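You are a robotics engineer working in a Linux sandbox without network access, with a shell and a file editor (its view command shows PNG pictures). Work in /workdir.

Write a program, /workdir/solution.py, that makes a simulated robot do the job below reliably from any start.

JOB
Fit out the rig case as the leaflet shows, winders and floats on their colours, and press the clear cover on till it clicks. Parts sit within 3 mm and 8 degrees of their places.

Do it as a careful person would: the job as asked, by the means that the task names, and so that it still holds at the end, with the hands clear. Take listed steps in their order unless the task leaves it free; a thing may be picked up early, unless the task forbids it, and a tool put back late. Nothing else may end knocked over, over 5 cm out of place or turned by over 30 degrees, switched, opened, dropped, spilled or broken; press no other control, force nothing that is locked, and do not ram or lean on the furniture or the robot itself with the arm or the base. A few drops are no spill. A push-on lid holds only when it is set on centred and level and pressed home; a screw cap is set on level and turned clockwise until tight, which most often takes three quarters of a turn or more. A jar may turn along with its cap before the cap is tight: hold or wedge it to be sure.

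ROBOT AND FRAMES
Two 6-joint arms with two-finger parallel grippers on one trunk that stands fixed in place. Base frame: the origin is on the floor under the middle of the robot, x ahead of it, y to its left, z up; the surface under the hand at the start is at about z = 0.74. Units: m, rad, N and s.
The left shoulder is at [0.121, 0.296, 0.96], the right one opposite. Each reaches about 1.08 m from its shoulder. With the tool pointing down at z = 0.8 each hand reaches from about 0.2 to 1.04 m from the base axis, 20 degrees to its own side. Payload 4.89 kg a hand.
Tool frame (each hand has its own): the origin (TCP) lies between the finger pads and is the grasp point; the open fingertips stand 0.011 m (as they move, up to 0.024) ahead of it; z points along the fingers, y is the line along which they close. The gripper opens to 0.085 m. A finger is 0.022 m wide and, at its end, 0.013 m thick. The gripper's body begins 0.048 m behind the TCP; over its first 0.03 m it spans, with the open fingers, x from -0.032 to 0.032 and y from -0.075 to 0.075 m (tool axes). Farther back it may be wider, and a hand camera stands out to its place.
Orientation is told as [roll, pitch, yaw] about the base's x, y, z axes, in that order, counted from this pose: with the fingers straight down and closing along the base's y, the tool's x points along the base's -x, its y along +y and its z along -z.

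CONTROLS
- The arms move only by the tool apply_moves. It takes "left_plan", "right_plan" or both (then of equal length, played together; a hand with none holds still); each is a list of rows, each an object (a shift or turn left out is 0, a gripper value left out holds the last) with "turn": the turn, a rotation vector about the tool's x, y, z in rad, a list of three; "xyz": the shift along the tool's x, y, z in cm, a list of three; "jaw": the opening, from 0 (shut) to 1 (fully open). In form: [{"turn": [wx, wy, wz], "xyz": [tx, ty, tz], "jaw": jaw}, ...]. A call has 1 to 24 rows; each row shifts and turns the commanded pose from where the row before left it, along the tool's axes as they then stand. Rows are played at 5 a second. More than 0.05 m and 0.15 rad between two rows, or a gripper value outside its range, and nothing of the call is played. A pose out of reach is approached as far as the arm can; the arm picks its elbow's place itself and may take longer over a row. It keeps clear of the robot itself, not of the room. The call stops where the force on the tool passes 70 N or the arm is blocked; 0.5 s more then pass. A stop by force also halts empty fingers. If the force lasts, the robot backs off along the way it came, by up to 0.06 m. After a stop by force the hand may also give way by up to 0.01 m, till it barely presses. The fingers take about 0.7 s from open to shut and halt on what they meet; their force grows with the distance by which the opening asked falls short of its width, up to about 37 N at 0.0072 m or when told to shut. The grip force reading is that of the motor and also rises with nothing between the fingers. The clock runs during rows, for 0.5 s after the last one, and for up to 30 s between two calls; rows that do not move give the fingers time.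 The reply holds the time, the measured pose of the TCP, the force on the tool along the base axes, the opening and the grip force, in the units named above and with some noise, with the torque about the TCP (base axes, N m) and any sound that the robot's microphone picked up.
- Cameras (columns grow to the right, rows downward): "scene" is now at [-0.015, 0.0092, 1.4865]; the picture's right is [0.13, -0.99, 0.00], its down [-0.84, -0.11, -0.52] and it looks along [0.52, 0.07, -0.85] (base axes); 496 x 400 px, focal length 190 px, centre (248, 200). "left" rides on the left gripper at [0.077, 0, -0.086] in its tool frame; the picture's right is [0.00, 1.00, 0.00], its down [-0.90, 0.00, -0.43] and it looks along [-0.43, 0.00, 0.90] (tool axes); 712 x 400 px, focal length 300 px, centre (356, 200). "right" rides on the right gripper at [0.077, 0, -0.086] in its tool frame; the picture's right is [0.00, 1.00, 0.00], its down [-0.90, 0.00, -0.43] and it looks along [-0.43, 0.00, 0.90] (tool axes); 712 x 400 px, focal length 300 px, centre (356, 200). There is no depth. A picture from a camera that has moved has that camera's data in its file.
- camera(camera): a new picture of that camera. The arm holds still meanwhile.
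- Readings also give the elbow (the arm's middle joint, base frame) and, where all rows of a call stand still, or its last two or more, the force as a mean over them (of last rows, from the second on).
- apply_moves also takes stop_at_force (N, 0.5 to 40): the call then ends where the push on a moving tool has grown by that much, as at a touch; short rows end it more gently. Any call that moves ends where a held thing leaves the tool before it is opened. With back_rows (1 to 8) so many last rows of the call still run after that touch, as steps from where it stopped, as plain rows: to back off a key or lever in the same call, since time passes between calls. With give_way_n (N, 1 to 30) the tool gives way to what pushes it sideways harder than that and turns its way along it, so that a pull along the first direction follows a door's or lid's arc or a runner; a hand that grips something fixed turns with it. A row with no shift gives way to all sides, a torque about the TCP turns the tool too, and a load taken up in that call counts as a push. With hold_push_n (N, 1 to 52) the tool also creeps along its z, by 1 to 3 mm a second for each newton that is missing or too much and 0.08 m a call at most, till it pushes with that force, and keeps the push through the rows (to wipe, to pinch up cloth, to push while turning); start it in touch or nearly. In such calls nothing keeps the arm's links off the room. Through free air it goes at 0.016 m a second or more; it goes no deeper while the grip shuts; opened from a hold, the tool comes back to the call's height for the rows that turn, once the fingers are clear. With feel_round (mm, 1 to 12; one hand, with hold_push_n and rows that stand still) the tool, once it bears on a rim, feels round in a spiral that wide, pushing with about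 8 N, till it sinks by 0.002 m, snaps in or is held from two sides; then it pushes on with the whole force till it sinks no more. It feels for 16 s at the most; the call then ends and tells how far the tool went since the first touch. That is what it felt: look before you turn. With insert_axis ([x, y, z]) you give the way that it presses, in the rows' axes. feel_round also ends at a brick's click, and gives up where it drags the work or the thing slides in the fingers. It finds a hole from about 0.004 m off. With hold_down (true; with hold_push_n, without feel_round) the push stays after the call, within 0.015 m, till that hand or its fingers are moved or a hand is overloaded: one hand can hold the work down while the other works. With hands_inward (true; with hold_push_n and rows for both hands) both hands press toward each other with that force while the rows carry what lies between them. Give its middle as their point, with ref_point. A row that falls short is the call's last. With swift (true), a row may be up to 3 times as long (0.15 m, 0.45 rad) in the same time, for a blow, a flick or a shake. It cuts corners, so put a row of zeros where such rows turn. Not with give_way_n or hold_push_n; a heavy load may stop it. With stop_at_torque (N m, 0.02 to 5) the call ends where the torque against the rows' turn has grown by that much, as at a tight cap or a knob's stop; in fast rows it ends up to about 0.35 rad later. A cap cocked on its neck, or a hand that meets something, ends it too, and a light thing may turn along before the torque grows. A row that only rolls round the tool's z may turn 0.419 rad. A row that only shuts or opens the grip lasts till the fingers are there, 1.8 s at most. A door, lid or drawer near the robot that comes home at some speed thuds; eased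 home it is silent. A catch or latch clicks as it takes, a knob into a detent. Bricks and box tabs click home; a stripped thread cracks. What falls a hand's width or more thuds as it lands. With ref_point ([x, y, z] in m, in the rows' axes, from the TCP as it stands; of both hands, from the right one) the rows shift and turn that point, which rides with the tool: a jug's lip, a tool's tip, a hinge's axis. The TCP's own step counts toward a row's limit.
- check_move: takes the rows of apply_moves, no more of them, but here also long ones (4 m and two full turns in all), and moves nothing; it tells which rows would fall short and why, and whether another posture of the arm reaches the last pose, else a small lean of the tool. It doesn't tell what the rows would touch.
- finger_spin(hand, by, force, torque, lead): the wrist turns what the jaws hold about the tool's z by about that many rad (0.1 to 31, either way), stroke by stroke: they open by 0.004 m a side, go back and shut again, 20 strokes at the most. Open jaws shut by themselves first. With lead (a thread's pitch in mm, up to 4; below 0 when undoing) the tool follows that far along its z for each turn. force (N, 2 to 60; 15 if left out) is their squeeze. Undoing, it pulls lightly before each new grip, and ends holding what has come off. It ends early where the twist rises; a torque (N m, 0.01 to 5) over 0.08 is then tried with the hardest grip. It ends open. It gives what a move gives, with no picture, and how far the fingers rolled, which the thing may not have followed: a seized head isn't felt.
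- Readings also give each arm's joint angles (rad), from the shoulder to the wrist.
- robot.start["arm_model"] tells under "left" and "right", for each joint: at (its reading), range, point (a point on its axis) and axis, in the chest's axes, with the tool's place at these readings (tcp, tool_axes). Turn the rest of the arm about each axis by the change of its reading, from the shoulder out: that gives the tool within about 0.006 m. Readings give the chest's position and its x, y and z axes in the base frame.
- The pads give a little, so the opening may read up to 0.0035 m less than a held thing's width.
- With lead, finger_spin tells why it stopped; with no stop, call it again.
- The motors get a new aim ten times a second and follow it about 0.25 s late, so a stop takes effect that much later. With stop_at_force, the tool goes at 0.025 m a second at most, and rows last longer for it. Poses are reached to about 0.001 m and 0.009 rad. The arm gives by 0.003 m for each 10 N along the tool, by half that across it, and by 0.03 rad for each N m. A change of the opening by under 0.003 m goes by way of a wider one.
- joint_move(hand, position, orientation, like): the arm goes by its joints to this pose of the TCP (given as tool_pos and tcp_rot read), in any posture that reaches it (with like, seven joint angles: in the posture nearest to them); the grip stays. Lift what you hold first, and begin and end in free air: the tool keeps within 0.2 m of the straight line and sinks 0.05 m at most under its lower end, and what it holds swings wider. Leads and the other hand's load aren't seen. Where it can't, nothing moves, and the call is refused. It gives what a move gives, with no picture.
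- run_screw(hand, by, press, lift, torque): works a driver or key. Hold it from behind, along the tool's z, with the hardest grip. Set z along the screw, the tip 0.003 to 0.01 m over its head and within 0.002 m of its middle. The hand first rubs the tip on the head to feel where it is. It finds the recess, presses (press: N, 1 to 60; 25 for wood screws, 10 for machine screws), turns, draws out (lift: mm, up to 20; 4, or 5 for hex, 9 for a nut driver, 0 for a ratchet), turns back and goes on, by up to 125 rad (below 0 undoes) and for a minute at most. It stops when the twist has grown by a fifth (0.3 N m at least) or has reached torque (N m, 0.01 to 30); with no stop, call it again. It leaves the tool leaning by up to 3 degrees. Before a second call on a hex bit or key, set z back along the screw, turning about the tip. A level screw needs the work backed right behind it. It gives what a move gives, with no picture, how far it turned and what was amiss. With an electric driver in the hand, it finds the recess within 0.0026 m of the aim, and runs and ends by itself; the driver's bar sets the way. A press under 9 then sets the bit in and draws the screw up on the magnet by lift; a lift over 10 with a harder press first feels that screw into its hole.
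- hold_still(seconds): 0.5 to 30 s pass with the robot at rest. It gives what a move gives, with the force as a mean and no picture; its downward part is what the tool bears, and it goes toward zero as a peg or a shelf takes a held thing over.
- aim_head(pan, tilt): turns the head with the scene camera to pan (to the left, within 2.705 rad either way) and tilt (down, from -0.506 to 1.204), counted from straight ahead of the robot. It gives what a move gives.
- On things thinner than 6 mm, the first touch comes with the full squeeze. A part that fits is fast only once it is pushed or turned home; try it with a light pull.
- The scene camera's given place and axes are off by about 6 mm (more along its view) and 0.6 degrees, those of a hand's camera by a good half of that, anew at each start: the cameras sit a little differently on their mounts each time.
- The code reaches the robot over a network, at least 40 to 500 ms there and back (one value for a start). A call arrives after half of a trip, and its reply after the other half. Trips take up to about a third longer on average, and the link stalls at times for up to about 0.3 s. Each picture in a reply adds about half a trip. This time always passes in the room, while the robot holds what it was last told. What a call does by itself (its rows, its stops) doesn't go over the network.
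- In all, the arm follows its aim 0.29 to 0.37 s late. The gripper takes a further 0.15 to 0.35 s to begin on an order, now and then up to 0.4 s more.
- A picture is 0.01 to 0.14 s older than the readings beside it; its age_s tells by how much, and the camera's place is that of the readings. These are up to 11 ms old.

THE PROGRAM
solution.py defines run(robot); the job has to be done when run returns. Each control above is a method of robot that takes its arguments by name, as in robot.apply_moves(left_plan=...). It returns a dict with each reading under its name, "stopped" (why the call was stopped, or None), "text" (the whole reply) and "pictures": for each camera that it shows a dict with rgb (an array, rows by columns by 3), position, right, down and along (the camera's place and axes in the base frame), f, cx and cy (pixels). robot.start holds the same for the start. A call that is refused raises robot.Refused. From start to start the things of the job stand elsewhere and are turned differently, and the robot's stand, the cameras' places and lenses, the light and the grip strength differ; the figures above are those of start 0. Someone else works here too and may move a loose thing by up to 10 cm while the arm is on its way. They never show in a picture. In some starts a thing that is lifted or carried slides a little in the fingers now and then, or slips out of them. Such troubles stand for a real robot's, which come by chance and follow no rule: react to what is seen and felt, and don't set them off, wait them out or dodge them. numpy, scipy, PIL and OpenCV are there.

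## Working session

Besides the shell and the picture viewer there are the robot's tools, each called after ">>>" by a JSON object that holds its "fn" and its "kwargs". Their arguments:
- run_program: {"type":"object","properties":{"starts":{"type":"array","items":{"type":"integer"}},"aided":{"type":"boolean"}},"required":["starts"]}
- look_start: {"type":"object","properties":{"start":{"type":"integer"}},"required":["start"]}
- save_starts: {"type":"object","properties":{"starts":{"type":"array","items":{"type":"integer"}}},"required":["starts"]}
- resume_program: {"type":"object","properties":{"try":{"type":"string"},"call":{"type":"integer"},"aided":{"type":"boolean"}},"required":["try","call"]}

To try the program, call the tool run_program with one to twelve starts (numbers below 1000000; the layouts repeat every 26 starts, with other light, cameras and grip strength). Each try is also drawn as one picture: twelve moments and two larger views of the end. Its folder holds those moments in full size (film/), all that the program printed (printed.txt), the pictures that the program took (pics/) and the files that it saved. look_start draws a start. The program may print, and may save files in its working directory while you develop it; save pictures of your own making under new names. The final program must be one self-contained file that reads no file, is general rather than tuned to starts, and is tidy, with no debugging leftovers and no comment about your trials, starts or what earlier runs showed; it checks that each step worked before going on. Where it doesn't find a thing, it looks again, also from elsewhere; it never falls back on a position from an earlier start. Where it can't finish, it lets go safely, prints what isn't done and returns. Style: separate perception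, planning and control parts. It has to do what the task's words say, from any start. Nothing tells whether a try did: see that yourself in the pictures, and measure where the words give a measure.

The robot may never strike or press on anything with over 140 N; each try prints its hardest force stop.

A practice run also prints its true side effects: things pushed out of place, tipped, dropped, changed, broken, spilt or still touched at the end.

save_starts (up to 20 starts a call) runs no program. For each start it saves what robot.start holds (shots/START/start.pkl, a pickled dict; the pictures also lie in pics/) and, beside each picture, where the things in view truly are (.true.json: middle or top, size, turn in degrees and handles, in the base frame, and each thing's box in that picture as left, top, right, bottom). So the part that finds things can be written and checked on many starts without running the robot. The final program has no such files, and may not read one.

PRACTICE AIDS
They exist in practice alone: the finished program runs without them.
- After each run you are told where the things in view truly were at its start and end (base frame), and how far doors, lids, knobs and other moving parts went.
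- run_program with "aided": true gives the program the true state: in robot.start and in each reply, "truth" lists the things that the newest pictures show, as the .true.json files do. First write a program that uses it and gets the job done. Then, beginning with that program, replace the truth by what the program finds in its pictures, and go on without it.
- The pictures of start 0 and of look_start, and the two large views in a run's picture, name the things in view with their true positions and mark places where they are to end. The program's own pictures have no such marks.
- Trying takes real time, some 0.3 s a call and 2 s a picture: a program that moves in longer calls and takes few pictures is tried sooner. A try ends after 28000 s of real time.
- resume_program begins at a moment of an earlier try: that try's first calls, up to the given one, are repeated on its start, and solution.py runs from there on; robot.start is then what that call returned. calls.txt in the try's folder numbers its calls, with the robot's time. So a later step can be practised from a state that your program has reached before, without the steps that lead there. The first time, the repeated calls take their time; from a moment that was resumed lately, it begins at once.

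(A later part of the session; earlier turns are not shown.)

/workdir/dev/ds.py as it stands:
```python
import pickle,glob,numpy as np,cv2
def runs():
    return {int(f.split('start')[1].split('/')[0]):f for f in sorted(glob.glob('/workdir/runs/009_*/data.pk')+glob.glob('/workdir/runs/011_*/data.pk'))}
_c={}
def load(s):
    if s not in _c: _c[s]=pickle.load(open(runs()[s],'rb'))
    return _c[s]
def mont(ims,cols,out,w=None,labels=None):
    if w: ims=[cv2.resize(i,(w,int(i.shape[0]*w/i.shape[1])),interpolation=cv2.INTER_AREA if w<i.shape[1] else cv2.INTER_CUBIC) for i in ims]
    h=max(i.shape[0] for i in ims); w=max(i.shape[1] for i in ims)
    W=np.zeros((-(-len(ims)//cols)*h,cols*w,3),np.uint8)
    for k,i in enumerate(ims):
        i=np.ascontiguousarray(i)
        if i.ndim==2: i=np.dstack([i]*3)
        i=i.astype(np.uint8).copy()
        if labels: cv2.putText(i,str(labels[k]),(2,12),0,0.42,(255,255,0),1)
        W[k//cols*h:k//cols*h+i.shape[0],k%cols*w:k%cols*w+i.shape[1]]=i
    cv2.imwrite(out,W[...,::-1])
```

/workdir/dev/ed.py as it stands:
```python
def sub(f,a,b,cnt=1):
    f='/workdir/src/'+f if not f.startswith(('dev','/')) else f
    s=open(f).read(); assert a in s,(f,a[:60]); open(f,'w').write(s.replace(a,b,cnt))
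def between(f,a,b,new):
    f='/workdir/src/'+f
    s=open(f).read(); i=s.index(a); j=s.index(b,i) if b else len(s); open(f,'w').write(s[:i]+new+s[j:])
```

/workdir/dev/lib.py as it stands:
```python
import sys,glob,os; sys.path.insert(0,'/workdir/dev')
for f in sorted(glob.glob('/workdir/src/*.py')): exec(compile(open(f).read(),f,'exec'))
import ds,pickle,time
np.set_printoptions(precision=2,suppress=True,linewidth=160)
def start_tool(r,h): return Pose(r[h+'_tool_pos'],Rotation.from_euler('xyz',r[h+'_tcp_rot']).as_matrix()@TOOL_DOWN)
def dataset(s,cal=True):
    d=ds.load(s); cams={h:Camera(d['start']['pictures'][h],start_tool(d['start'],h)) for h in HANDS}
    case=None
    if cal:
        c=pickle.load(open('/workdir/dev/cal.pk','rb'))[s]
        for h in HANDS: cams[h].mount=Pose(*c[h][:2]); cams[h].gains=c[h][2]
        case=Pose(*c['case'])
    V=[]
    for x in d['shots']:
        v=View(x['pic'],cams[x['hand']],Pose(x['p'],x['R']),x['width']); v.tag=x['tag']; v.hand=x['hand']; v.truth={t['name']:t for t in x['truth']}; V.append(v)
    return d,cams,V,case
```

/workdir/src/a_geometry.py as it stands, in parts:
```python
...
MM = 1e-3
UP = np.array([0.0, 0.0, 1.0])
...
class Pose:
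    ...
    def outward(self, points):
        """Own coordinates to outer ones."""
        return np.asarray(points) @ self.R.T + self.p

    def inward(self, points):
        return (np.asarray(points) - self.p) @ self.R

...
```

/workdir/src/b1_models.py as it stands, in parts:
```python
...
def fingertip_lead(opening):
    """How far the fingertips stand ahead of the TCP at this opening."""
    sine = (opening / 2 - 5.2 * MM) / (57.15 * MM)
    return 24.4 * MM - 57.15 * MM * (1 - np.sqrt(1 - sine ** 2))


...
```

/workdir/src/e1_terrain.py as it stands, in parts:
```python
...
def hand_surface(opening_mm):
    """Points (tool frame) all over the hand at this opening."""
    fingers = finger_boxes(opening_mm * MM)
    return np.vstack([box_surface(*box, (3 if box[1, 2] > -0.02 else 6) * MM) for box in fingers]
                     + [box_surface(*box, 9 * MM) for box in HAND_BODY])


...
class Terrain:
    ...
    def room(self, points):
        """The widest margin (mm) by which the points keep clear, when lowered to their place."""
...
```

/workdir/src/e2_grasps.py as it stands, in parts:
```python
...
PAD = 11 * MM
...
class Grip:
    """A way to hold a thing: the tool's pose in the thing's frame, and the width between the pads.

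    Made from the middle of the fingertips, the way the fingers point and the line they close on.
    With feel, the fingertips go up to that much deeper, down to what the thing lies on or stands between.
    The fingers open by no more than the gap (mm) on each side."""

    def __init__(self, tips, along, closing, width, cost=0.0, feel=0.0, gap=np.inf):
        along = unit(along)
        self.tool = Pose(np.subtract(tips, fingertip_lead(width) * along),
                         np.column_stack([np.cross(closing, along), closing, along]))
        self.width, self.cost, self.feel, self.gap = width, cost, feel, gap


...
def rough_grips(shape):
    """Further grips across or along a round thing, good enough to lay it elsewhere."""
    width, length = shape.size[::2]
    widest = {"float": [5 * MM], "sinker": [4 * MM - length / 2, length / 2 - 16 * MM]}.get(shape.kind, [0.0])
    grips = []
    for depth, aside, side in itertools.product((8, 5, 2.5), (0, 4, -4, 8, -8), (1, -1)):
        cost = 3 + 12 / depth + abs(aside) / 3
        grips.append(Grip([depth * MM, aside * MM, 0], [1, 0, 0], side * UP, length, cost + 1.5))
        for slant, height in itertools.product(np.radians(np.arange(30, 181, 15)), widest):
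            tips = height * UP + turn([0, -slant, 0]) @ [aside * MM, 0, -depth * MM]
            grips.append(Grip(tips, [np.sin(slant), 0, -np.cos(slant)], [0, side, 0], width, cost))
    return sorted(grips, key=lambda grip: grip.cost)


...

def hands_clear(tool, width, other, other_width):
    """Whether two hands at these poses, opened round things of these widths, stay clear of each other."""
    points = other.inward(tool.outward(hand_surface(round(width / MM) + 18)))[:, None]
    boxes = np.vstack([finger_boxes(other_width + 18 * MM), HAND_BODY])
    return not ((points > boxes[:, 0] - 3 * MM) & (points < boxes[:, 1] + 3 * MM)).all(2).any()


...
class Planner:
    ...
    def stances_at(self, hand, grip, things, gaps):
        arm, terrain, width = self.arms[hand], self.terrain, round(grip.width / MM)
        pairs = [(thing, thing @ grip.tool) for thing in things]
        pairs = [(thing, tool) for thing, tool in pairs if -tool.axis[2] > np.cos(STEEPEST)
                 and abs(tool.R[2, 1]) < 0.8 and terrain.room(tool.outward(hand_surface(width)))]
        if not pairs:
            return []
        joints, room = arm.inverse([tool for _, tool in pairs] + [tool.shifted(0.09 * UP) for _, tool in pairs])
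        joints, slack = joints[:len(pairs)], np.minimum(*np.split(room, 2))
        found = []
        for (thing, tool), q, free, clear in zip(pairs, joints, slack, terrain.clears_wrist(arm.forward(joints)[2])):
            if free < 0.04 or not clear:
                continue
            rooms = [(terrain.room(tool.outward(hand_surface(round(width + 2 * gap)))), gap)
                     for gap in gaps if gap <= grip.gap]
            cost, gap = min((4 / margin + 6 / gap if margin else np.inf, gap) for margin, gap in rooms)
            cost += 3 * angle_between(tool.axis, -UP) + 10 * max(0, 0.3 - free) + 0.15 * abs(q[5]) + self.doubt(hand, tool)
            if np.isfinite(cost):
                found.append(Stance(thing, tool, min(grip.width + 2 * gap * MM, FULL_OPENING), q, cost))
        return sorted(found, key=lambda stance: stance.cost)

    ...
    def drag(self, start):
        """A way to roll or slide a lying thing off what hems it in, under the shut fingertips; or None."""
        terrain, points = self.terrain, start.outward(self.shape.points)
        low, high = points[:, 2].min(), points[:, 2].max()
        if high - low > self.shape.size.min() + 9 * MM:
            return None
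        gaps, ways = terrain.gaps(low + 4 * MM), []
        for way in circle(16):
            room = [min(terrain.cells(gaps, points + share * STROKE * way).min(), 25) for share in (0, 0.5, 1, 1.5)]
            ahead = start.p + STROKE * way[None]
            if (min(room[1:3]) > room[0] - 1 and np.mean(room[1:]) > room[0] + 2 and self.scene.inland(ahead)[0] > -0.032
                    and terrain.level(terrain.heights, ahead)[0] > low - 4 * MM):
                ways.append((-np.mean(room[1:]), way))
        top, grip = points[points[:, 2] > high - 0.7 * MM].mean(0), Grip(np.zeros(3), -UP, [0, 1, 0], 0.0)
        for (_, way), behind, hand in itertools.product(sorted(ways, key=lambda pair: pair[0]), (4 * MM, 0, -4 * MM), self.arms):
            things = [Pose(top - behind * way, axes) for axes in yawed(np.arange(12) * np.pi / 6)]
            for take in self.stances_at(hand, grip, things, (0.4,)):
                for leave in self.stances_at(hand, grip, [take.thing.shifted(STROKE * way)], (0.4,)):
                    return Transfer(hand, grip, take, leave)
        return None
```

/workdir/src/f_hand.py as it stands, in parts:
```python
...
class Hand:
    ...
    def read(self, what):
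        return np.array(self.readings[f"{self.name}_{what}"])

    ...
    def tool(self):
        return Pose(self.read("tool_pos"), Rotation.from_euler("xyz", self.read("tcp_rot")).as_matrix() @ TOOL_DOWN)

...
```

```bash
cd /workdir; cat dev/lg.sh; grep -n -i -E "red winder|touched|width|plan" runs/031_start255/log.txt | sed -n 1,45p | cut -c1-190; echo; grep -n -E "cover|thread|pressed" runs/031_start255/log.txt | tail -45 | cut -c1-190
```

```text
#!/bin/bash
# lg.sh run pattern
grep -v "^left_\|^right_\|^head\|^stopped" runs/$1*/log.txt | grep -E "$2" | sed -E 's/ at \[[^]]*\]//; s/ +/ /g; s/true tilt/tt/; s/time: .*//' | cut -c1-${3:-150}
11:  [77] survey red winder 0.00 at [504.  -49.8 766.1] tilt 60.7 yaw 173.7 | err [-0.   0.2  0.1] true tilt 96 yaw 145.0
21:   plan left 3.5 0.0 refused 0
23:   width 0.0042 0.004 37.6
33:   plan left 4.2 0.0 refused 0
35:   width 0.0038 0.004 37.0
49:  [163] examine red winder 0.89 at [503.8 -49.7 766.4] tilt 60.5 yaw 177.0 | err [-0.2  0.3  0.4] true tilt 96 yaw 145.0
50:   plan left 12.5 3 refused 0
51:  [169] confirm red winder 0.00 at [503.8 -49.7 766.4] tilt 60.5 yaw 177.0 | err [-0.2  0.3  0.4] true tilt 96 yaw 145.0
52:red winder: it isn't where it was
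53:  [175] examine red winder 0.89 at [504.  -49.7 766.3] tilt 60.5 yaw 145.5 | err [0.  0.3 0.3] true tilt 96 yaw 145.0
54:   plan left 12.5 3 refused 0
55:  [181] confirm red winder 0.00 at [504.  -49.7 766.3] tilt 60.5 yaw 145.5 | err [0.  0.3 0.3] true tilt 96 yaw 145.0
56:   width 0.0 0.016 33.7
57:red winder: the grip had the wrong width
58:  [192] examine red winder 0.94 at [487.  -50.5 748.9] tilt 1.0 yaw 1.4 | err [-0.   0.5  0.9] true tilt 90 yaw -71.0
59:   plan left 11.5 3.0 refused 0
60:  [198] confirm red winder 0.62 at [487.4 -50.7 748.1] tilt 0.9 yaw 1.6 | err [0.4 0.3 0.1] true tilt 90 yaw -71.0
61:   width 0.0517 0.052000000000000005 41.7
62:  [203] gripped red winder 0.00 at [486.7 -50.5 748.9] tilt 1.0 yaw -73.6 | err [-0.3  0.5  0.9] true tilt 90 yaw 169.0
64:  [216] examine red winder 0.92 at [327.   45.7 775.2] tilt 89.6 yaw -20.3 | err [-0.  -0.3  0.2] true tilt 120 yaw 45.0
65:   plan left 3.4 0 refused 0
66:  [222] confirm red winder 0.75 at [327.1  45.2 774.8] tilt 89.5 yaw -31.4 | err [ 0.1 -0.8 -0.2] true tilt 120 yaw 45.0
67:   width 0.0162 0.016 42.1
68:  [226] gripped red winder 0.00 at [327.4  46.1 775.2] tilt 89.6 yaw 45.2 | err [0.4 0.1 0.2] true tilt 120 yaw 45.0
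69:  [229] held red winder 0.00 at [381.2 -95.7 857.7] tilt 90.2 yaw -32.7 | err [0.2 0.3 0.7] true tilt 120 yaw 95.0
71:  [231] held red winder 0.00 at [382.  -94.9 793.4] tilt 90.1 yaw -10.2 | err [-0.   0.1  0.4] true tilt 120 yaw 95.0
75:  [239] seated? red winder 0.67 at [381.  -95.6 771. ] tilt 90.0 yaw -116.9 | err [-0.   0.4  0. ] true tilt 120 yaw 96.0
77:   plan left 7.5 0 refused 0
79:   width 0.0157 0.016 41.5
89:   plan left 7.4 0 refused 0
91:   width 0.0159 0.016 41.7
103:   plan left 7.6 0 refused 0
105:   width 0.016 0.016 41.5
115:   plan left 7.4 0 refused 0
117:   width 0.0161 0.016 41.6
129:   plan right 5.7 0.0 refused 0
131:   width 0.0412 0.042 42.0
143:   plan right 3.2 0.0 refused 0
145:   width 0.0138 0.014 41.7
156:   plan right 3.5 0.0 refused 0
158:   width 0.0179 0.018000000000000002 42.0
168:   plan right 3.8 0.0 refused 0
170:   width 0.0217 0.022 41.7
180:   plan right 4.9 0.0 refused 0
182:   width 0.0249 0.025 41.7

43:   thread False [1.19 0.11 0.  ] [ 0.3 -0.4  5.8] [ 0.  -0.7  0.6]
44:   thread False [-0.11  1.19  0.  ] [0.1  0.22 6.  ] [0.9 0.5 0.9]
45:   thread False [-1.19 -0.11  0.  ] [-0.72 -1.07  5.8 ] [-0.3 -0.4  0.4]
73:   thread False [0. 0. 0.] [0.69 0.25 0.31] [ 0.2  0.  -0.1]
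85:   thread False [0. 0. 0.] [-0.16 -0.23  0.04] [ 0.1 -0.3  1.2]
97:   thread False [0. 0. 0.] [-0.28  0.12  8.09] [-0.2 -0.2  1.1]
98:   thread False [ 0.12 -1.19  0.  ] [ 0.11 -0.68  7.89] [0.3 0.8 0.4]
111:   thread False [0. 0. 0.] [ 0.53 -0.18  0.28] [0.  0.5 0.6]
123:   thread False [0. 0. 0.] [ 0.46 -0.33  4.61] [0.9 0.4 0.6]
124:   thread False [ 0.11 -1.19  0.  ] [ 0.15 -0.24  4.91] [0.4 0.2 0. ]
137:   thread False [0. 0. 0.] [ 0.28 -0.27  0.13] [-0.1 -1.1  1.6]
151:   thread True [0. 0. 0.] [0.44 0.44 0.2 ] [0.1 0.4 0.7]
164:   thread True [0. 0. 0.] [-0.97 -0.51  0.6 ] [ 0.4  0.3 -0.8]
176:   thread False [0. 0. 0.] [-0.03 -0.09 -0.2 ] [-0.5  0.7  0.3]
188:   thread False [0. 0. 0.] [ 0.18 -0.17  0.  ] [ 0.  -0.5  0. ]
200:   thread False [0. 0. 0.] [-0.25  0.08 -0.2 ] [0.  0.  0.6]
217:  [555] examine cover 0.85 at [ 568.4 -199.6  782. ] tilt 0.0 yaw 79.5 | err [-0.6 -0.6 -0. ] true tilt 0 yaw -101.0
219:  [561] confirm cover 0.84 at [ 568.4 -199.5  782. ] tilt 0.0 yaw 79.5 | err [-0.6 -0.5 -0. ] true tilt 0 yaw -101.0
221:  [563] gripped cover 0.00 at [ 568.6 -199.7  782. ] tilt 0.0 yaw 79.5 | err [-0.4 -0.7 -0. ] true tilt 0 yaw -101.0
222:  [566] held cover 0.00 at [ 353.5 -198.1  874.3] tilt 0.2 yaw 95.7 | err [-0.5 -0.1  7.3] true tilt 0 yaw -84.0
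224:  [569] held cover 0.00 at [ 353.5 -198.8  810.2] tilt 0.2 yaw 95.7 | err [-0.5  0.2  7.2] true tilt 0 yaw -84.0
226:   thread False [0. 0. 0.] [-0.1  -0.27  8.4 ] [ 0.2 -0.2 -2.2]
227:   thread False [ 0.11 -1.19  0.  ] [0.19 0.23 8.5 ] [-0.1  0.8 -2.5]
228:   thread False [1.19 0.11 0.  ] [ 0.   -0.48  8.7 ] [-0.6 -0.9 -2.5]
229:   thread False [-0.11  1.19  0.  ] [0.11 0.04 8.5 ] [ 0.8 -0.1 -2.5]
230:   thread False [-1.19 -0.11  0.  ] [-0.01  0.35  8.7 ] [ 0.7  1.  -2.8]
231:   thread False [ 1.77 -1.47  0.  ] [-0.17 -0.4   8.6 ] [-0.3 -0.5 -2.2]
232:   thread False [-1.77  1.47  0.  ] [-0.43  0.57  8.5 ] [ 0.9  0.2 -2.9]
233:   thread False [1.47 1.77 0.  ] [ 0.03 -0.24  8.7 ] [-0.4  0.3 -2.3]
234:   thread False [-1.47 -1.77  0.  ] [-0.53 -0.19  8.8 ] [ 1.9  1.  -1.3]
235:   thread False [ 0.21 -2.29  0.  ] [-0.31 -0.28  8.6 ] [-0.3  0.3 -2.5]
236:   thread False [-0.21  2.29  0.  ] [ 0.11 -0.06  9.  ] [ 0.1 -0.7 -2.1]
237:   thread False [2.29 0.21 0.  ] [ 0.61 -1.08  8.7 ] [ 0.7 -0.2 -1.7]
238:   thread False [-2.29 -0.21  0.  ] [-0.21  0.25  8.7 ] [-0.4  0.4 -2. ]
239:   thread False [0. 0. 0.] [-0.19  0.56  7.3 ] [-0.3  0.4 -2.5]
240:   thread False [1.2 0.  0. ] [0.01 0.66 7.3 ] [-0.8  0.4 -3.3]
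241:cover: it doesn't go into its place
242:  [650] examine cover 0.84 at [ 569.5 -199.2  782. ] tilt 0.0 yaw 79.5 | err [-0.5 -0.2 -0. ] true tilt 0 yaw -101.0
244:  [656] confirm cover 0.86 at [ 569.6 -199.4  782. ] tilt 0.0 yaw 79.5 | err [-0.4 -0.4 -0. ] true tilt 0 yaw -101.0
246:  [658] gripped cover 0.00 at [ 569.1 -199.1  782. ] tilt 0.0 yaw 79.5 | err [ 0.1 -0.1  0. ] true tilt 0 yaw -101.0
247:  [661] held cover 0.00 at [ 353.7 -197.7  873.6] tilt 0.1 yaw 95.5 | err [-0.3  0.3 -0.4] true tilt 0 yaw -84.0
249:  [664] held cover 0.00 at [ 350.3 -198.5  809.7] tilt 0.1 yaw 95.4 | err [ 0.3  0.5 -0.3] true tilt 0 yaw -84.0
251:   thread False [0. 0. 0.] [-0.41 -0.12  1.2 ] [-0.3 -0.9 -2.4]
253:   pressed 32 [-0.21 -0.22 -0.3 ] ['None', 'None', 'snap']
255:  [670] seated? cover 0.66 at [ 350.2 -198.8  794. ] tilt 0.0 yaw -84.3 | err [-0.8  0.2  0. ] true tilt 0 yaw -84.0
```

```bash
cd /workdir; grep -n -i -E "red winder|touched|plan" runs/031_start333/log.txt | sed -n 1,25p | cut -c1-190; cat dev/wrap.py
```

```text
11:  [77] survey red winder 0.00 at [503.6 -49.4 766.4] tilt 59.9 yaw 174.0 | err [-0.4  0.6  0.4] true tilt 96 yaw 145.0
21:   plan left 3.5 0.0 refused 0
34:   plan left 4.2 0.0 refused 0
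45:  [142] examine red winder 0.90 at [503.9 -49.5 766.7] tilt 60.5 yaw 122.9 | err [-0.1  0.5  0.7] true tilt 96 yaw 145.0
46:   plan left 12.5 3 refused 0
47:  [148] confirm red winder 0.00 at [503.9 -49.5 766.7] tilt 60.5 yaw 122.9 | err [-0.1  0.5  0.7] true tilt 96 yaw 145.0
48:red winder: it isn't where it was
49:  [154] examine red winder 0.89 at [503.8 -49.4 766.9] tilt 60.6 yaw 171.4 | err [-0.2  0.6  0.9] true tilt 96 yaw 145.0
50:   plan left 12.5 3 refused 0
51:  [160] confirm red winder 0.00 at [503.8 -49.4 766.9] tilt 60.6 yaw 171.4 | err [-0.2  0.6  0.9] true tilt 96 yaw 145.0
52:   touched [-1.03  1.44 17.98]
53:red winder: the fingers touched something on the way down
55:  [187] examine red winder 0.90 at [502.7 -49.2 766.2] tilt 56.6 yaw 128.6 | err [-0.3 -0.2  1.2] true tilt 90 yaw 139.0
56:   plan left 8.2 2.5 refused 0
57:  [193] confirm red winder 0.73 at [502.9 -49.2 765.8] tilt 56.9 yaw 125.6 | err [-0.1 -0.2  0.8] true tilt 90 yaw 139.0
59:  [196] gripped red winder 0.00 at [502.5 -49.4 766.2] tilt 56.6 yaw 138.5 | err [-0.5 -0.4  1.2] true tilt 89 yaw 138.0
61:  [209] examine red winder 0.93 at [469.1 -70.5 767.1] tilt 90.1 yaw -154.5 | err [0.1 0.5 1.1] true tilt 75 yaw 112.0
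62:   plan left 3.5 0 refused 0
63:  [215] confirm red winder 0.75 at [468.8 -70.7 767.2] tilt 90.4 yaw 11.1 | err [-0.2  0.3  1.2] true tilt 75 yaw 112.0
65:  [219] gripped red winder 0.00 at [469.1 -70.3 767.1] tilt 90.1 yaw -67.4 | err [ 0.1 -0.3  1.1] true tilt 75 yaw 112.0
66:  [222] held red winder 0.00 at [377.1 -95.8 858.5] tilt 89.9 yaw 94.9 | err [0.1 0.2 1.5] true tilt 75 yaw 95.0
68:  [224] held red winder 0.00 at [379.4 -95.3 793.1] tilt 89.9 yaw 95.0 | err [ 0.4 -0.3  1.1] true tilt 75 yaw 95.0
72:  [232] seated? red winder 0.69 at [380.9 -95.6 771. ] tilt 90.0 yaw 84.2 | err [-0.1  0.4  0. ] true tilt 75 yaw 95.0
74:   plan left 7.5 0 refused 0
86:   plan left 7.4 0 refused 0


import pickle, traceback, time
np.set_printoptions(precision=2, suppress=True, linewidth=200)
_log = []; _truth = {}; _T = {"n": 0}
_names = {"spare hook tub": "tub", "clear cover": "cover"}
def note(what, name, score, pose):
    t = _truth.get(name)
    if pose is None: print(f"  [{_T['n']}]", what, name, "none"); return
    o = f"  [{_T['n']}] {what} {name} {score:.2f} at {(pose.p*1000).round(1)} tilt {np.degrees(np.arccos(np.clip(pose.axis[2],-1,1))):.1f} yaw {np.degrees(pose.yaw):.1f}"
    if t: o += f" | err {((pose.p-t['centre'])*1000).round(1)} true tilt {t['tilt']} yaw {t['yaw']}"
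    print(o)
class _Rec:
    def __init__(s, r): s.r = r; s.start = r.start; s.Refused = r.Refused; s.keep("start", {}, r.start)
    def keep(s, m, k, rep):
        d = dict(rep)
        if d.get("pictures"): d["pictures"] = {c: {**p, "rgb": cv2.imencode(".png", np.asarray(p["rgb"]))[1]} for c, p in d["pictures"].items()}
        for t in d.get("truth") or []: _truth[_names.get(t["name"], t["name"].replace("rig ", ""))] = t
        _log.append((m, k, d)); _T["n"] = len(_log) - 1
        if m == "apply_moves" and (rep["stopped"] and "stop_at_force" not in k): print(f"  [{_T['n']}] STOP", rep["stopped"])
        if m == "apply_moves":
            for key in rep:
                if "sound" in key or "hear" in key: print(f"  [{_T['n']}] SOUND", rep[key])
    def __getattr__(s, m):
        def f(**k):
            rep = getattr(s.r, m)(**k); s.keep(m, k, rep); return rep
        return f
_run = run
def run(robot):
    import builtins
    out = open("log.txt", "w"); real = builtins.print
    def both(*a, **k):
        real(*a, file=out, flush=True)
        if not str(a[0]).startswith((" ", "ca")): real(*a)
    globals()["print"] = both
    try: _run(_Rec(robot))
    except Exception: both("CRASH " + traceback.format_exc()[-1500:])
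    finally:
        for k in range(0, len(_log), 150): pickle.dump(_log[k:k + 150], open(f"log{k:04d}.pk", "wb"))
        both(" cpu", round(time.process_time()))
```

```bash
cd /workdir; ls dev | tr '\n' ' '; echo; cat dev/rp.py; cat dev/dump.py
```

```text
ba.py ba2.py base.py cal.pk collect.py ds.py dump.py ed.py ex.py ex_020_start29.pk ex_020_start33.pk ex_020_start52.pk ex_020_start92.pk ex_021_start115.pk ex_021_start118.pk ex_021_start120.pk ex_021_start122.pk ex_021_start129.pk ex_022_start135.pk ex_022_start136.pk ex_022_start139.pk ex_022_start141.pk ex_023_start157.pk ex_023_start178.pk ex_023_start180.pk ex_024_start173.pk ex_026_start17.pk exp.py faults.py fits.pk lead.pk lg.sh lib.py mk_notes.py mk_pairs.py mont.py pl.py prof.py reach.py reach2.py reach3.py resume.py rp.py sinker_true.pk sol_021.py sol_022.py sol_023.py sol_024.py sol_026.py sol_027.py sol_028.py sol_029.py sol_030.py sol_031.py surveys.pk t1.py t2.py t3.py t4.py t5.py t_board.py t_board2.py t_brink.py t_case.py t_case2.py t_cmd.py t_cmd2.py t_cmd3.py t_cmd4.py t_cmd5.py t_col.py t_cov.py t_cov2.py t_cov3.py t_cue.py t_dbg.py t_draw.py t_early.py t_ex.py t_eye.py t_false.py t_held.py t_kf.py t_kf2.py t_lead.py t_lead2.py t_ly.py t_mc.py t_moves.py t_pairs.py t_parts.py t_pics.py t_plan.py t_pres.py t_q.py t_reach.py t_reach2.py t_reach3.py t_reach4.py t_reach5.py t_replay.py t_s17.py t_search.py t_show.py t_sink.py t_slide.py t_stat.py t_stuck.py t_surv.py t_ter.py t_tool.py t_top.py t_why.py t_x.py t_zoom.py up.py vis0.py wrap.py 
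exec(open('/workdir/dev/lib.py').read())
def load_log(run):
    d=glob.glob(f'/workdir/runs/{run}*')[0]
    L=[x for f in sorted(glob.glob(d+'/log*.pk')) for x in pickle.load(open(f,'rb'))]
    for m,k,r in L:
        for p in (r.get('pictures') or {}).values(): p['png']=p['rgb']; p['rgb']=None
    return L
def pic(L,i,c=None):
    r=L[i][2]['pictures']; p=dict(r[c or L[i][1]['camera']]); p['rgb']=cv2.imdecode(p['png'],1); return p
_w=open('/workdir/dev/wrap.py').read(); exec(_w[:_w.index('class _Rec')])
class Done(Exception): pass
class Replay:
    class Refused(Exception): pass
    def __init__(s,L,upto=None): s.L=L; s.i=0; s.upto=upto or len(L)-1; s.start=s.rep(0)
    def rep(s,i):
        d=dict(s.L[i][2])
        if d.get('pictures'): d['pictures']={c:pic(s.L,i,c) for c in d['pictures']}
        for t in d.get("truth") or []: _truth[_names.get(t["name"], t["name"].replace("rig ", ""))] = t
        _T['n']=i; return d
    def __getattr__(s,m):
        def f(**k):
            s.i+=1
            if s.i>s.upto: raise Done()
            if s.L[s.i][0]!=m: print('DIVERGED at',s.i,m,s.L[s.i][0]); raise Done()
            return s.rep(s.i)
        return f
def replay(run,upto=None):
    L=load_log(run); job=Job(Replay(L,upto))
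    try: job.do()
    except Done: pass
    return job,L
def reading(L,i):
    while 'left_tool_pos' not in L[i][2]: i-=1
    return L[i][2]
def view_at(L,i,cams):
    h=L[i][1]['camera']; r=reading(L,i); v=View(pic(L,i),cams[h],start_tool(r,h),r[h+'_gripper_width']); v.hand=h; v.i=i
    v.truth={_names.get(t["name"], t["name"].replace("rig ", "")):t for t in L[i][2].get('truth',[])}; return v
def cams_of(run):
    f=f'/tmp/cams_{run}.pk'
    if not os.path.exists(f):
        L=load_log(run); hands={}
        rb=Replay(L); rd=dict(rb.start); out={}
        for h in HANDS:
            c=Camera(rd['pictures'][h],start_tool(rd,h)); idx=[i for i,(m,k,r) in enumerate(L) if m=='camera' and k['camera']==h][:8]
            V=[view_at(L,i,{h:c}) for i in idx]; V=[v for v in V if v.pose.p[2]<1.05][:6]
            t=[v.truth['case'] for v in V if 'case' in v.truth][0]; g=level_pose(*t['centre'][:2],TABLE,np.radians(t['yaw']))
            case,sc=fit_case(V,[fit_case([v],[spot_case([v],*around(g.p,0.05))])[0] for v in V],calibrate=True)
            out[h]=(c.mount.p,c.mount.R,white_balance(V,case))
        pickle.dump(out,open(f,'wb'))
    o=pickle.load(open(f,'rb')); cams={}
    for h in HANDS:
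        c=Camera.__new__(Camera); c.mount=c.given=Pose(*o[h][:2]); c.gains=o[h][2]; cams[h]=c
    return cams
def crop(v,p,r=60,z=3):
    c=np.round(v.project(np.array(p))).astype(int); im=np.pad(np.clip(v.rgb*110/np.median(v.rgb),0,255),((400,400),(400,400),(0,0)))
    c=np.clip(c,-300,[1000,700])
    return cv2.resize(im[c[1]+400-r:c[1]+400+r,c[0]+400-r:c[0]+400+r],None,fx=z,fy=z,interpolation=cv2.INTER_CUBIC).clip(0,255)
def shots(L,a,b): return [i for i in range(a,min(b+1,len(L))) if L[i][0]=='camera']
def drawfit(v,name,pose,centre,r=55,z=3,paint=None,col=(0,255,0),im=None):
    c=np.round(v.project(np.array(centre))).astype(int)
    if im is None:
        if paint is None: im=crop(v,centre,r,z)
        else: im=np.dstack([cv2.resize(np.pad(paint*255,400)[c[1]+400-r:c[1]+400+r,c[0]+400-r:c[0]+400+r],None,fx=z,fy=z)]*3)
    im=np.ascontiguousarray(im).astype(np.uint8)
    if pose is not None:
        for pts,_,_ in outline(v,SHAPES[name],pose,3):
            for p in (v.project(pts)-c+r+0.5)*z: cv2.circle(im,(int(p[0]),int(p[1])),1,col,-1)
    return im
def scene_of(L,i,without=()):
    T={}
    for m,k,r in L[:i+1]:
        for t in r.get('truth') or []: T[_names.get(t["name"], t["name"].replace("rig ", ""))]=t
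    sc=Scene(); lp=lambda t:level_pose(*t['centre'][:2],TABLE,np.radians(t['yaw']))
    sc.case=lp(T['case']); sc.board=lp(T['case parts board'])
    return sc,T
# dump.py RUN : replay with the run's own solution and pickle every examine's views and scene
import sys,os,glob,pickle,copy
run=sys.argv[1]; d=glob.glob(f'/workdir/runs/{run}*')[0]; src=open(sys.argv[2]).read()
_rp=open('/workdir/dev/rp.py').read(); os.chdir(d); _RUN=run
exec(src); exec(_rp[_rp.index('def load_log'):_rp.index('_w=open')]); exec(_rp[_rp.index('class Done'):_rp.index('def reading')])
def plain(sc):
    f=lambda p: p and (p.p,p.R)
    return dict(case=f(sc.case),board=f(sc.board),leaflet=f(sc.leaflet),poses={k:f(v) for k,v in sc.poses.items()},seats={k:f(v) for k,v in sc.seats.items()},seated=set(sc.seated))
out=[]; _fc=Scene.fit_closely
def fc(self,name,views,guess):
    r=_fc(self,name,views,guess); out.append(dict(i=_T['n'],name=name,scene=plain(self),guess=(guess.p,guess.R),got=(r[0],r[1] and (r[1].p,r[1].R)),truth=_truth.get(name))); return r
Scene.fit_closely=fc
print=lambda *a,**k:None
job,L=replay(_RUN,int(sys.argv[3]) if len(sys.argv)>3 else None)
pickle.dump(dict(ex=out,cams={h:(c.camera.mount.p,c.camera.mount.R,c.camera.gains) for h,c in job.hands.items()}),open(f'/workdir/dev/ex_{_RUN}.pk','wb'))
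sys.stdout.write(f'{_RUN} {len(out)} {_T["n"]} of {len(L)}\n')
```

```bash
cd /workdir; cat src/c3_things.py src/d_kinematics.py
```

```text
# ---------------------------------------------------------------- perception: the other things

def outline(view, shape, pose, spacing):
    """For each piece the points along its visible outline, with their normals in the picture."""
    loops = []
    for own, paints in shape.pieces:
        points = pose.outward(own)
        pixels = view.project(points)
        order = cv2.convexHull(pixels.astype(np.float32), returnPoints=False)[:, 0]
        loop = np.r_[order, order[0]]
        sides = np.diff(pixels[loop], axis=0)
        marks = np.r_[0, np.cumsum(np.linalg.norm(sides, axis=1))]
        at = np.linspace(0, marks[-1], int(np.clip(marks[-1] / spacing, 8, 250)), endpoint=False) + 0.01
        side = (np.searchsorted(marks, at) - 1).clip(0, len(order) - 1)
        samples = np.stack([np.interp(at, marks, points[loop, k]) for k in range(3)], 1)
        distance = np.linalg.norm(points.mean(0) - view.pose.p)
        loops.append((distance, samples, side, pixels[order], unit(sides[:, ::-1] * [1, -1]), paints))
    for distance, samples, side, _, normals, paints in loops:
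        shown = np.ones(len(samples), bool)
        if shape.kind == "winder":
            shown &= np.abs(pose.inward(samples)[:, 2]) > 3.5 * MM
        for other, _, _, corners, facing, _ in loops:
            if other < distance:
                shown &= (view.project(samples) @ facing.T - (corners * facing).sum(1)).max(1) > 1
        yield samples[shown], normals[side[shown]], paints


def match_outline(view, clear, shape, pose, reach, floor):
    """Where the picture has the thing's outline: points, slopes, misses and how sure each is."""
    scale = view.focal / max(np.linalg.norm(pose.p - view.pose.p), 0.05)
    reach = max(2.0, reach * scale)
    offsets = np.arange(-np.ceil(reach) - 2, np.ceil(reach) + 2.01, 0.5)
    for points, normals, paints in outline(view, shape, pose, 2):
        pixels = view.project(points)
        sighted = (view.sample(clear, pixels) > 0.99) & (points[:, 2] > floor)
        if sighted.sum() < 2:
            continue
        points, normals = points[sighted], normals[sighted]
        lines = pixels[sighted, None] + offsets[:, None] * normals[:, None]
        colour, paint = view.sample(view.rgb, lines), view.sample(view.paint(*paints), lines)
        colour = cv2.blur(colour, (1, 3))
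        inner, outer = colour[:, 3:-5], colour[:, 5:-3]
        contrast = np.linalg.norm(outer - inner, axis=2) / ((outer + inner).max(2) / 2 + 15)
        merit = (0.1 + 0.9 * paint[:, :-8]) * (1 - 0.7 * paint[:, 8:]) * view.sample(clear, lines)[:, 4:-4]
        misses, index, strength = best_offsets(contrast, offsets[4:-4], reach, merit)
        yield points, view.slopes(points, normals), misses, merit[index] * np.minimum(strength / 0.09, 1)


# How firmly a fit is tied to its guess: along, then about, the three axes.
LOOSE = np.array([1e3, 1e3, 1e3, 3.0, 3.0, 3.0])
RESTING = np.array([1e3, 1e3, 1e12, 1e9, 1e9, 3.0])
LEVEL = np.array([1e3, 1e3, 1e3, 1e9, 1e9, 3.0])
FAR, NEAR = (7, 5, 3, 2, 1.2), (2.5, 1.5, 1.2, 1.2)
LENGTHWISE = (7, 4, 22, 14) + FAR


def fit_shape(sights, shape, guess, stiffness, reaches, axes=np.eye(3), floor=0.0):
    """How well (0 to 1) the thing's outline meets the views near the guess, and at which pose.

    Sights are views with their masks. Reaches (mm) tell how far edges are sought in each round."""
    pose, score = guess, 0.0
    for reach in reaches:
        matches = [match for view, clear in sights
                   for match in match_outline(view, clear, shape, pose, reach * MM, floor)]
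        if not matches:
            return 0.0, guess
        points, slopes, misses, sure = (np.concatenate(column) for column in zip(*matches))
        rows = np.hstack([slopes @ axes, np.cross(points - pose.p, slopes) @ axes])
        strain = np.r_[(pose.p - guess.p) @ axes, turn_vector(pose.R @ guess.R.T) @ axes]
        weight = np.sqrt(sure)
        step = robust_step(rows * weight[:, None], misses * weight, 0.4 * reach, stiffness, strain)
        pose = pose.nudged(np.r_[axes @ step[:3], axes @ step[3:]])
        score = np.sum(sure / (1 + (misses - rows @ step) ** 4)) / max(len(sure), 30)
    return score, pose


EDGE_WEIGHT, PAINT_WEIGHT, GLINT_WEIGHT = 0.6, 0.4, 0.15


def eye_of(shape, pose):
    """Where a sinker at this pose has its bright wire eye, as a row of one point."""
    return pose.outward([[0, 0, shape.size[2] / 2 - 2.5 * MM]])


def shows_eye(view, shape, pose):
    return view.at(view.glints * view.clear, eye_of(shape, pose))[0] > 0.75


def shows_eye_over_cup(view, shape, seat):
    """Whether a seated sinker's eye shows, brighter than the rim of its cup, which may glint too."""
    smooth = cv2.GaussianBlur(view.brightness, (0, 0), 0.7)
    eye = eye_of(shape, seat) + np.vstack([radius * MM * circle(8) for radius in (0, 1, 2)])
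    rim = seat.outward((shape.size[0] / 2 + 3 * MM) * circle(24) + (SEAT_DEPTH["sinker"] - shape.size[2] / 2) * UP)
    return shows_eye(view, shape, seat) and view.at(smooth, eye).max() > np.percentile(view.at(smooth, rim), 75) + 0.03


def probes(view, shape, pose):
    """Pixels, layers of evidence and weights whose sum tells whether the thing is at this pose."""
    scale = view.focal / np.linalg.norm(pose.p - view.pose.p)
    loops = list(outline(view, shape, pose, max(2, 0.12 * shape.reach * scale)))
    points, normals = (np.vstack([loop[k] for loop in loops]) for k in (0, 1))
    pixels, (x, y), painted = view.project(points), normals.T, len(loops[0][0])
    band = normals[:painted] * max(1.5, 1.8 * MM * scale)
    found = [(pixels, layer, EDGE_WEIGHT * part / max(len(x), 1)) for layer, part in enumerate((x * x - y * y, 2 * x * y))]
    found += [(pixels[:painted] + reach * band, 2, PAINT_WEIGHT * share / max(painted, 1))
              for reach, share in ((-1, 0.5), (-2, 0.5), (1, -0.8))]
    if shape.kind == "sinker":
        found.append((view.project(eye_of(shape, pose)), 3, GLINT_WEIGHT))
    return (np.vstack([places for places, _, _ in found]),
            *(np.concatenate([np.broadcast_to(probe[k], len(probe[0])) for probe in found]) for k in (1, 2)))


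def sweep(sights, shape, guesses, shifts):
    """For each guess the shift that fits the views best: a list of scores and poses."""
    middle = np.mean([guess.p for guess in guesses], 0) + shifts.mean(0)
    gain, count = np.zeros((2, len(guesses), len(shifts)), np.float32)
    for view, clear in sights:
        centre = view.project(middle)
        moved = [view.project(guess.p + shifts) - centre for guess in guesses]
        marks = [probes(view, shape, Pose(middle, guess.R)) for guess in guesses]
        size = int(max(np.abs(mark[0] - centre).max(initial=1) for mark in marks)) + 2
        span = int(np.abs(moved).max()) + 2
        if size + span > 400:
            continue
        window = floor_grid([-size - span] * 2, [size + span + 1] * 2, 0, 1)[..., :2] + centre
        shown = view.sample(clear, window)
        layers = np.stack([view.sample(layer, window) * shown
                           for layer in (*view.edges, view.paint(*shape.pieces[0][1]), view.glints)])
        cuts = np.lib.stride_tricks.sliding_window_view(layers, (2 * span + 1,) * 2, (1, 2))
        shown = cv2.blur(shown, (size, size))
        for k, (pixels, layer, weights) in enumerate(marks):
            columns, rows = np.round(pixels - centre).astype(int).T + size
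            response = np.einsum("k,kij->ij", weights.astype(np.float32), cuts[layer, rows, columns])
            gain[k] += view.sample(response, moved[k] + span)
            count[k] += view.sample(shown, moved[k] + span + size)
    scores = gain / np.maximum(count, 0.7 * len(sights))
    return [(row.max(), guess.shifted(shifts[row.argmax()])) for guess, row in zip(guesses, scores)]


def shift_grid(span, lifts=(0.0,)):
    return np.vstack([floor_grid([-span] * 2, [span + MM / 2] * 2, lift, 1.25 * MM).reshape(-1, 3) for lift in lifts])


def rate(sights, shape, fit):
    """A fit's score with the paint inside the outline, and a sinker's eye, counted in."""
    score, pose = fit
    return (0.5 * score + 0.5 * sweep(sights, shape, [pose], np.zeros((1, 3)))[0][0]) * (1 if len(sights) > 1 else 0.8), pose


def presence(views, paints, grid):
    """Share of the views in which each point of the grid shows these paints."""
    seen = sum(view.at(view.clear, grid) for view in views)
    painted = sum(view.at(view.paint(*paints) * view.clear, grid) for view in views)
    return painted / np.maximum(seen, min(len(views), 1.5))


def patches(views, paints, low, high, height, radius):
    """Middles of the likeliest patches of these paints and of about this radius."""
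    step = 2 * MM
    grid = floor_grid(np.subtract(low, 0.04), np.add(high, 0.04), height, step)
    share = presence(views, paints, grid) ** 2
    size = radius / step
    stand_out = cv2.GaussianBlur(share, (0, 0), 0.6 * size) - cv2.GaussianBlur(share, (0, 0), 2 * size)
    peaks = stand_out == cv2.dilate(stand_out, np.ones((2 * int(size) + 3,) * 2, np.uint8))
    peaks &= (stand_out > 0.06) & (grid[..., :2] > low).all(2) & (grid[..., :2] < high).all(2)
    return grid[peaks][np.argsort(-stand_out[peaks])[:60]]


def spot_oblongs(views, paints, low, high, height, size, border, step):
    """Level poses, well apart, at which an oblong of these paints stands out from its border."""
    half = int(np.hypot(*size) / 2 / step + border / step) + 1
    grid = floor_grid(np.subtract(low, half * step), np.add(high, half * step), height, step)
    share = presence(views, paints, grid)
    cells = floor_grid([-half] * 2, [half + 1] * 2, 0, 1) * step
    best = turned = 0.0
    for yaw in np.radians(np.arange(-90, 90, 2)):
        beyond = (np.abs(cells @ yawed(yaw))[..., :2] - np.divide(size, 2)).max(2)
        inside, round_it = beyond < step / 2, (beyond > step) & (beyond < step + border)
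        template = (inside / inside.sum() - round_it / round_it.sum()).astype(np.float32)
        scores = cv2.matchTemplate(share, template, cv2.TM_CCORR)
        best, turned = np.maximum(best, scores), np.where(scores > best, yaw, turned)
    poses = []
    while best.max() > 0.25 and len(poses) < 3:
        row, column = np.unravel_index(best.argmax(), best.shape)
        poses.append(level_pose(*grid[row + half, column + half], turned[row, column]))
        cv2.circle(best, (int(column), int(row)), int(0.6 * size[0] / step), 0, -1)
    return poses


# ---------------------------------------------------------------- planning: the arm

STAND_EDGE = np.array([0.14, 0.78])


def gap_to(points, start, end):
    """Least distance of each row of points from a segment, or from that row's own segment."""
    start, along = np.atleast_2d(start)[:, None], np.atleast_2d(end - start)[:, None]
    share = (((points - start) * along).sum(2) / (along ** 2).sum(2)).clip(0, 1)
    return np.linalg.norm(points - start - share[..., None] * along, axis=2).min(1)


class Kinematics:
    """Forward and inverse kinematics of one arm, in the posture it starts in."""

    def __init__(self, model, chest):
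        ranges = np.array(model["range"])
        self.live = np.flatnonzero(ranges[:, 1] > ranges[:, 0])
        self.low, self.high = ranges[self.live].T
        self.home = np.array(model["at"])[self.live]
        self.points = chest.outward(np.array(model["point"])[self.live])
        self.axes = unit(np.array(model["axis"])[self.live] @ chest.R.T)
        self.tcp = chest.outward(model["tcp"])
        self.tool_axes = chest.R @ np.array(model["tool_axes"]).T
        self.foot = self.points[0]

    def forward(self, q):
        """Tool places and axes, joint points and joint axes for rows of joint angles."""
        R = np.broadcast_to(np.eye(3), (len(q), 3, 3))
        t = np.zeros((len(q), 3))
        points, axes = [], []
        for j in range(6):
            points.append(R @ self.points[j] + t)
            axes.append(R @ self.axes[j])
            R = R @ turn(np.outer(q[:, j] - self.home[j], self.axes[j]))
            t = points[-1] - R @ self.points[j]
        return R @ self.tcp + t, R @ self.tool_axes, np.stack(points, 1), np.stack(axes, 1)

    def inverse(self, poses):
        """Joint angles for the poses, and how far (rad) each stays inside the arm's limits."""
        places = np.array([pose.p for pose in poses])
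        frames = np.array([pose.R for pose in poses])
        bearing = lambda p: np.arctan2(p[..., 1] - self.foot[1], p[..., 0] - self.foot[0])
        q = np.tile(self.home, (len(poses), 1))
        q[:, 0] += self.axes[0, 2] * wrap(bearing(places) - bearing(self.tcp))
        _, R, _, axes = self.forward(q)
        rest = turn_vector(frames @ R.transpose(0, 2, 1))
        q[:, 5] += (rest * axes[:, 5]).sum(1)
        for _ in range(20):
            p, R, points, axes = self.forward(q)
            error = np.hstack([places - p, 0.3 * turn_vector(frames @ R.transpose(0, 2, 1))])
            miss = np.linalg.norm(error, axis=1)
            if miss.max() < 1e-4:
                break
            J = np.concatenate([np.cross(axes, p[:, None] - points), 0.3 * axes], 2)
            step = np.linalg.solve(J @ J.transpose(0, 2, 1) + 1e-4 * np.eye(6),
                                   J @ error[..., None])[..., 0]
            q += step / np.maximum(1, np.abs(step).max(1, keepdims=True) / 0.5)
        q[:, 5] = wrap(q[:, 5])
        room = np.minimum(q - self.low, self.high - q).min(1)
        room = np.minimum.reduce([room, (q[:, 2] - 0.45) / 2, q[:, 4] - 0.3, np.pi - 0.3 - q[:, 4],
                                  8 * (self.body_gap(points, p, R[..., 1]) + 0.008)])
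        return q, np.where(miss < 1e-3, room, -1.0)

    def body_gap(self, joints, tcp, closing):
        """How far wrist and hand keep from the upper arm, the shoulders and the stand under them."""
        wrist = np.stack([joints[:, 4], (joints[:, 4] + joints[:, 5]) / 2, joints[:, 5]], 1)
        hand = np.stack([tcp + share * (joints[:, 5] - tcp) for share in (0.2, 0.45, 0.7)], 1)
        fingers = np.stack([tcp + 0.035 * closing, tcp - 0.035 * closing], 1)
        both, across = np.concatenate([wrist, hand], 1), self.foot * [1, -1, 1]
        off_stand = lambda points: np.linalg.norm(np.maximum(points[..., ::2] - STAND_EDGE, 0), axis=2).min(1)
        return np.minimum.reduce([
            gap_to(wrist, joints[:, 1], joints[:, 2] + joints[:, 1] - joints[:, 0]) - 0.146,
            gap_to(both, across, across * [0.7, 0.68, 1]) - 0.182,
            gap_to(hand, self.foot - 0.16 * UP, self.foot) - 0.17,
            off_stand(fingers) - 0.035, off_stand(both) - 0.045])

    def path(self, start, q_start, goal, step):
        """Poses along a straight line to the goal, turning the way the wrist can."""
        q_goal = self.inverse([goal])[0][0]
        tilts = [swing(-UP, pose.axis) for pose in (start, goal)]
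        yaws = [Pose(R=turn(-tilt) @ pose.R @ TOOL_DOWN.T).yaw
                for tilt, pose in zip(tilts, (start, goal))]
        change = q_goal - q_start
        by_joints = change[0] * self.axes[0, 2] + change[5] * self.axes[5, 2]
        spin = by_joints + wrap(yaws[1] - yaws[0] - by_joints)
        angle = np.hypot(spin, np.linalg.norm(tilts[1] - tilts[0]))
        count = int(max(1, np.ceil(np.linalg.norm(goal.p - start.p) / step), np.ceil(angle / 0.125)))
        return [Pose(start.p + s * (goal.p - start.p),
                     turn(tilts[0] + s * (tilts[1] - tilts[0])) @ yawed(yaws[0] + s * spin) @ TOOL_DOWN)
                for s in np.arange(1, count + 1) / count]
```

```bash
cd /workdir; python3 - <<'E'
exec(open('dev/ed.py').read())
sub('e2_grasps.py','''    The fingers open by no more than the gap (mm) on each side."""

    def __init__(self, tips, along, closing, width, cost=0.0, feel=0.0, gap=np.inf):''','''    The fingers open by no more than the gap (mm) on each side. In a rough grip they may brush the thing first."""

    def __init__(self, tips, along, closing, width, cost=0.0, feel=0.0, gap=np.inf, rough=False):''')
sub('e2_grasps.py','''        self.width, self.cost, self.feel, self.gap = width, cost, feel, gap
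''','''        self.width, self.cost, self.feel, self.gap, self.rough = width, cost, feel, gap, rough
''')
sub('e2_grasps.py','''side * UP, length, cost + 1.5))''','''side * UP, length, cost + 1.5, rough=True))''')
sub('e2_grasps.py','''[0, side, 0], width, cost))
    return sorted''','''[0, side, 0], width, cost, rough=True))
    return sorted''')
sub('e2_grasps.py','''def hands_clear(''','''def swept_width(shape, thing, tool, width):
    """How wide a round thing is to slanted fingers that come straight down past it."""
    points, up = tool.inward(thing.outward(shape.points)), tool.R[2]
    depths = fingertip_lead(width) - points[:, 2]
    passing = points + np.outer(depths / up[2], up)
    return 2 * np.abs(passing[(depths > 0) & (np.abs(passing[:, 0]) < PAD + 3 * MM), 1]).max(initial=0)


def hands_clear(''')
sub('e2_grasps.py','''            rooms = [(terrain.room(tool.outward(hand_surface(round(width + 2 * gap)))), gap)
                     for gap in gaps if gap <= grip.gap]
            cost, gap = min((4 / margin + 6 / gap if margin else np.inf, gap) for margin, gap in rooms)
''','''            swept = swept_width(self.shape, thing, tool, grip.width) if self.shape.round and not grip.rough else 0
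            rooms = [(terrain.room(tool.outward(hand_surface(round(width + 2 * gap)))), gap)
                     for gap in gaps if (swept / MM - width) / 2 - 1 < gap <= grip.gap]
            cost, gap = min(((4 / margin + 6 / gap, gap) for margin, gap in rooms if margin), default=(np.inf, 0))
''')
sub('e2_grasps.py','''Grip(np.zeros(3), -UP, [0, 1, 0], 0.0)''','''Grip(np.zeros(3), -UP, [0, 1, 0], 0.0, rough=True)''')
E
cat dev/lib.py | head -20; sed -n 1,30p dev/t_ex.py
```

```text
import sys,glob,os; sys.path.insert(0,'/workdir/dev')
for f in sorted(glob.glob('/workdir/src/*.py')): exec(compile(open(f).read(),f,'exec'))
import ds,pickle,time
np.set_printoptions(precision=2,suppress=True,linewidth=160)
def start_tool(r,h): return Pose(r[h+'_tool_pos'],Rotation.from_euler('xyz',r[h+'_tcp_rot']).as_matrix()@TOOL_DOWN)
def dataset(s,cal=True):
    d=ds.load(s); cams={h:Camera(d['start']['pictures'][h],start_tool(d['start'],h)) for h in HANDS}
    case=None
    if cal:
        c=pickle.load(open('/workdir/dev/cal.pk','rb'))[s]
        for h in HANDS: cams[h].mount=Pose(*c[h][:2]); cams[h].gains=c[h][2]
        case=Pose(*c['case'])
    V=[]
    for x in d['shots']:
        v=View(x['pic'],cams[x['hand']],Pose(x['p'],x['R']),x['width']); v.tag=x['tag']; v.hand=x['hand']; v.truth={t['name']:t for t in x['truth']}; V.append(v)
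    return d,cams,V,case
exec(open('/workdir/dev/ex.py').read())
import re
for run in sys.argv[2:]:
    for e in examines(run):
        if not re.search(sys.argv[1],e['name']) or not e['truth']: continue
        t0=time.time(); s,p=e['sc'].fit_closely(e['name'],e['views'](),e['guess']); t=e['truth']
        f=lambda s,p: f"{s:.2f} {((p.p-t['centre'])*1000).round(1)} tilt {np.degrees(np.arccos(p.axis[2].clip(-1,1))):.0f}" if p else 'none'
        print(run[-2:],e['i'],e['name'][:6],f(s,p),'| was',f(e['got'][0],e['pose']),'| tt',t['tilt'],round(time.time()-t0))
```

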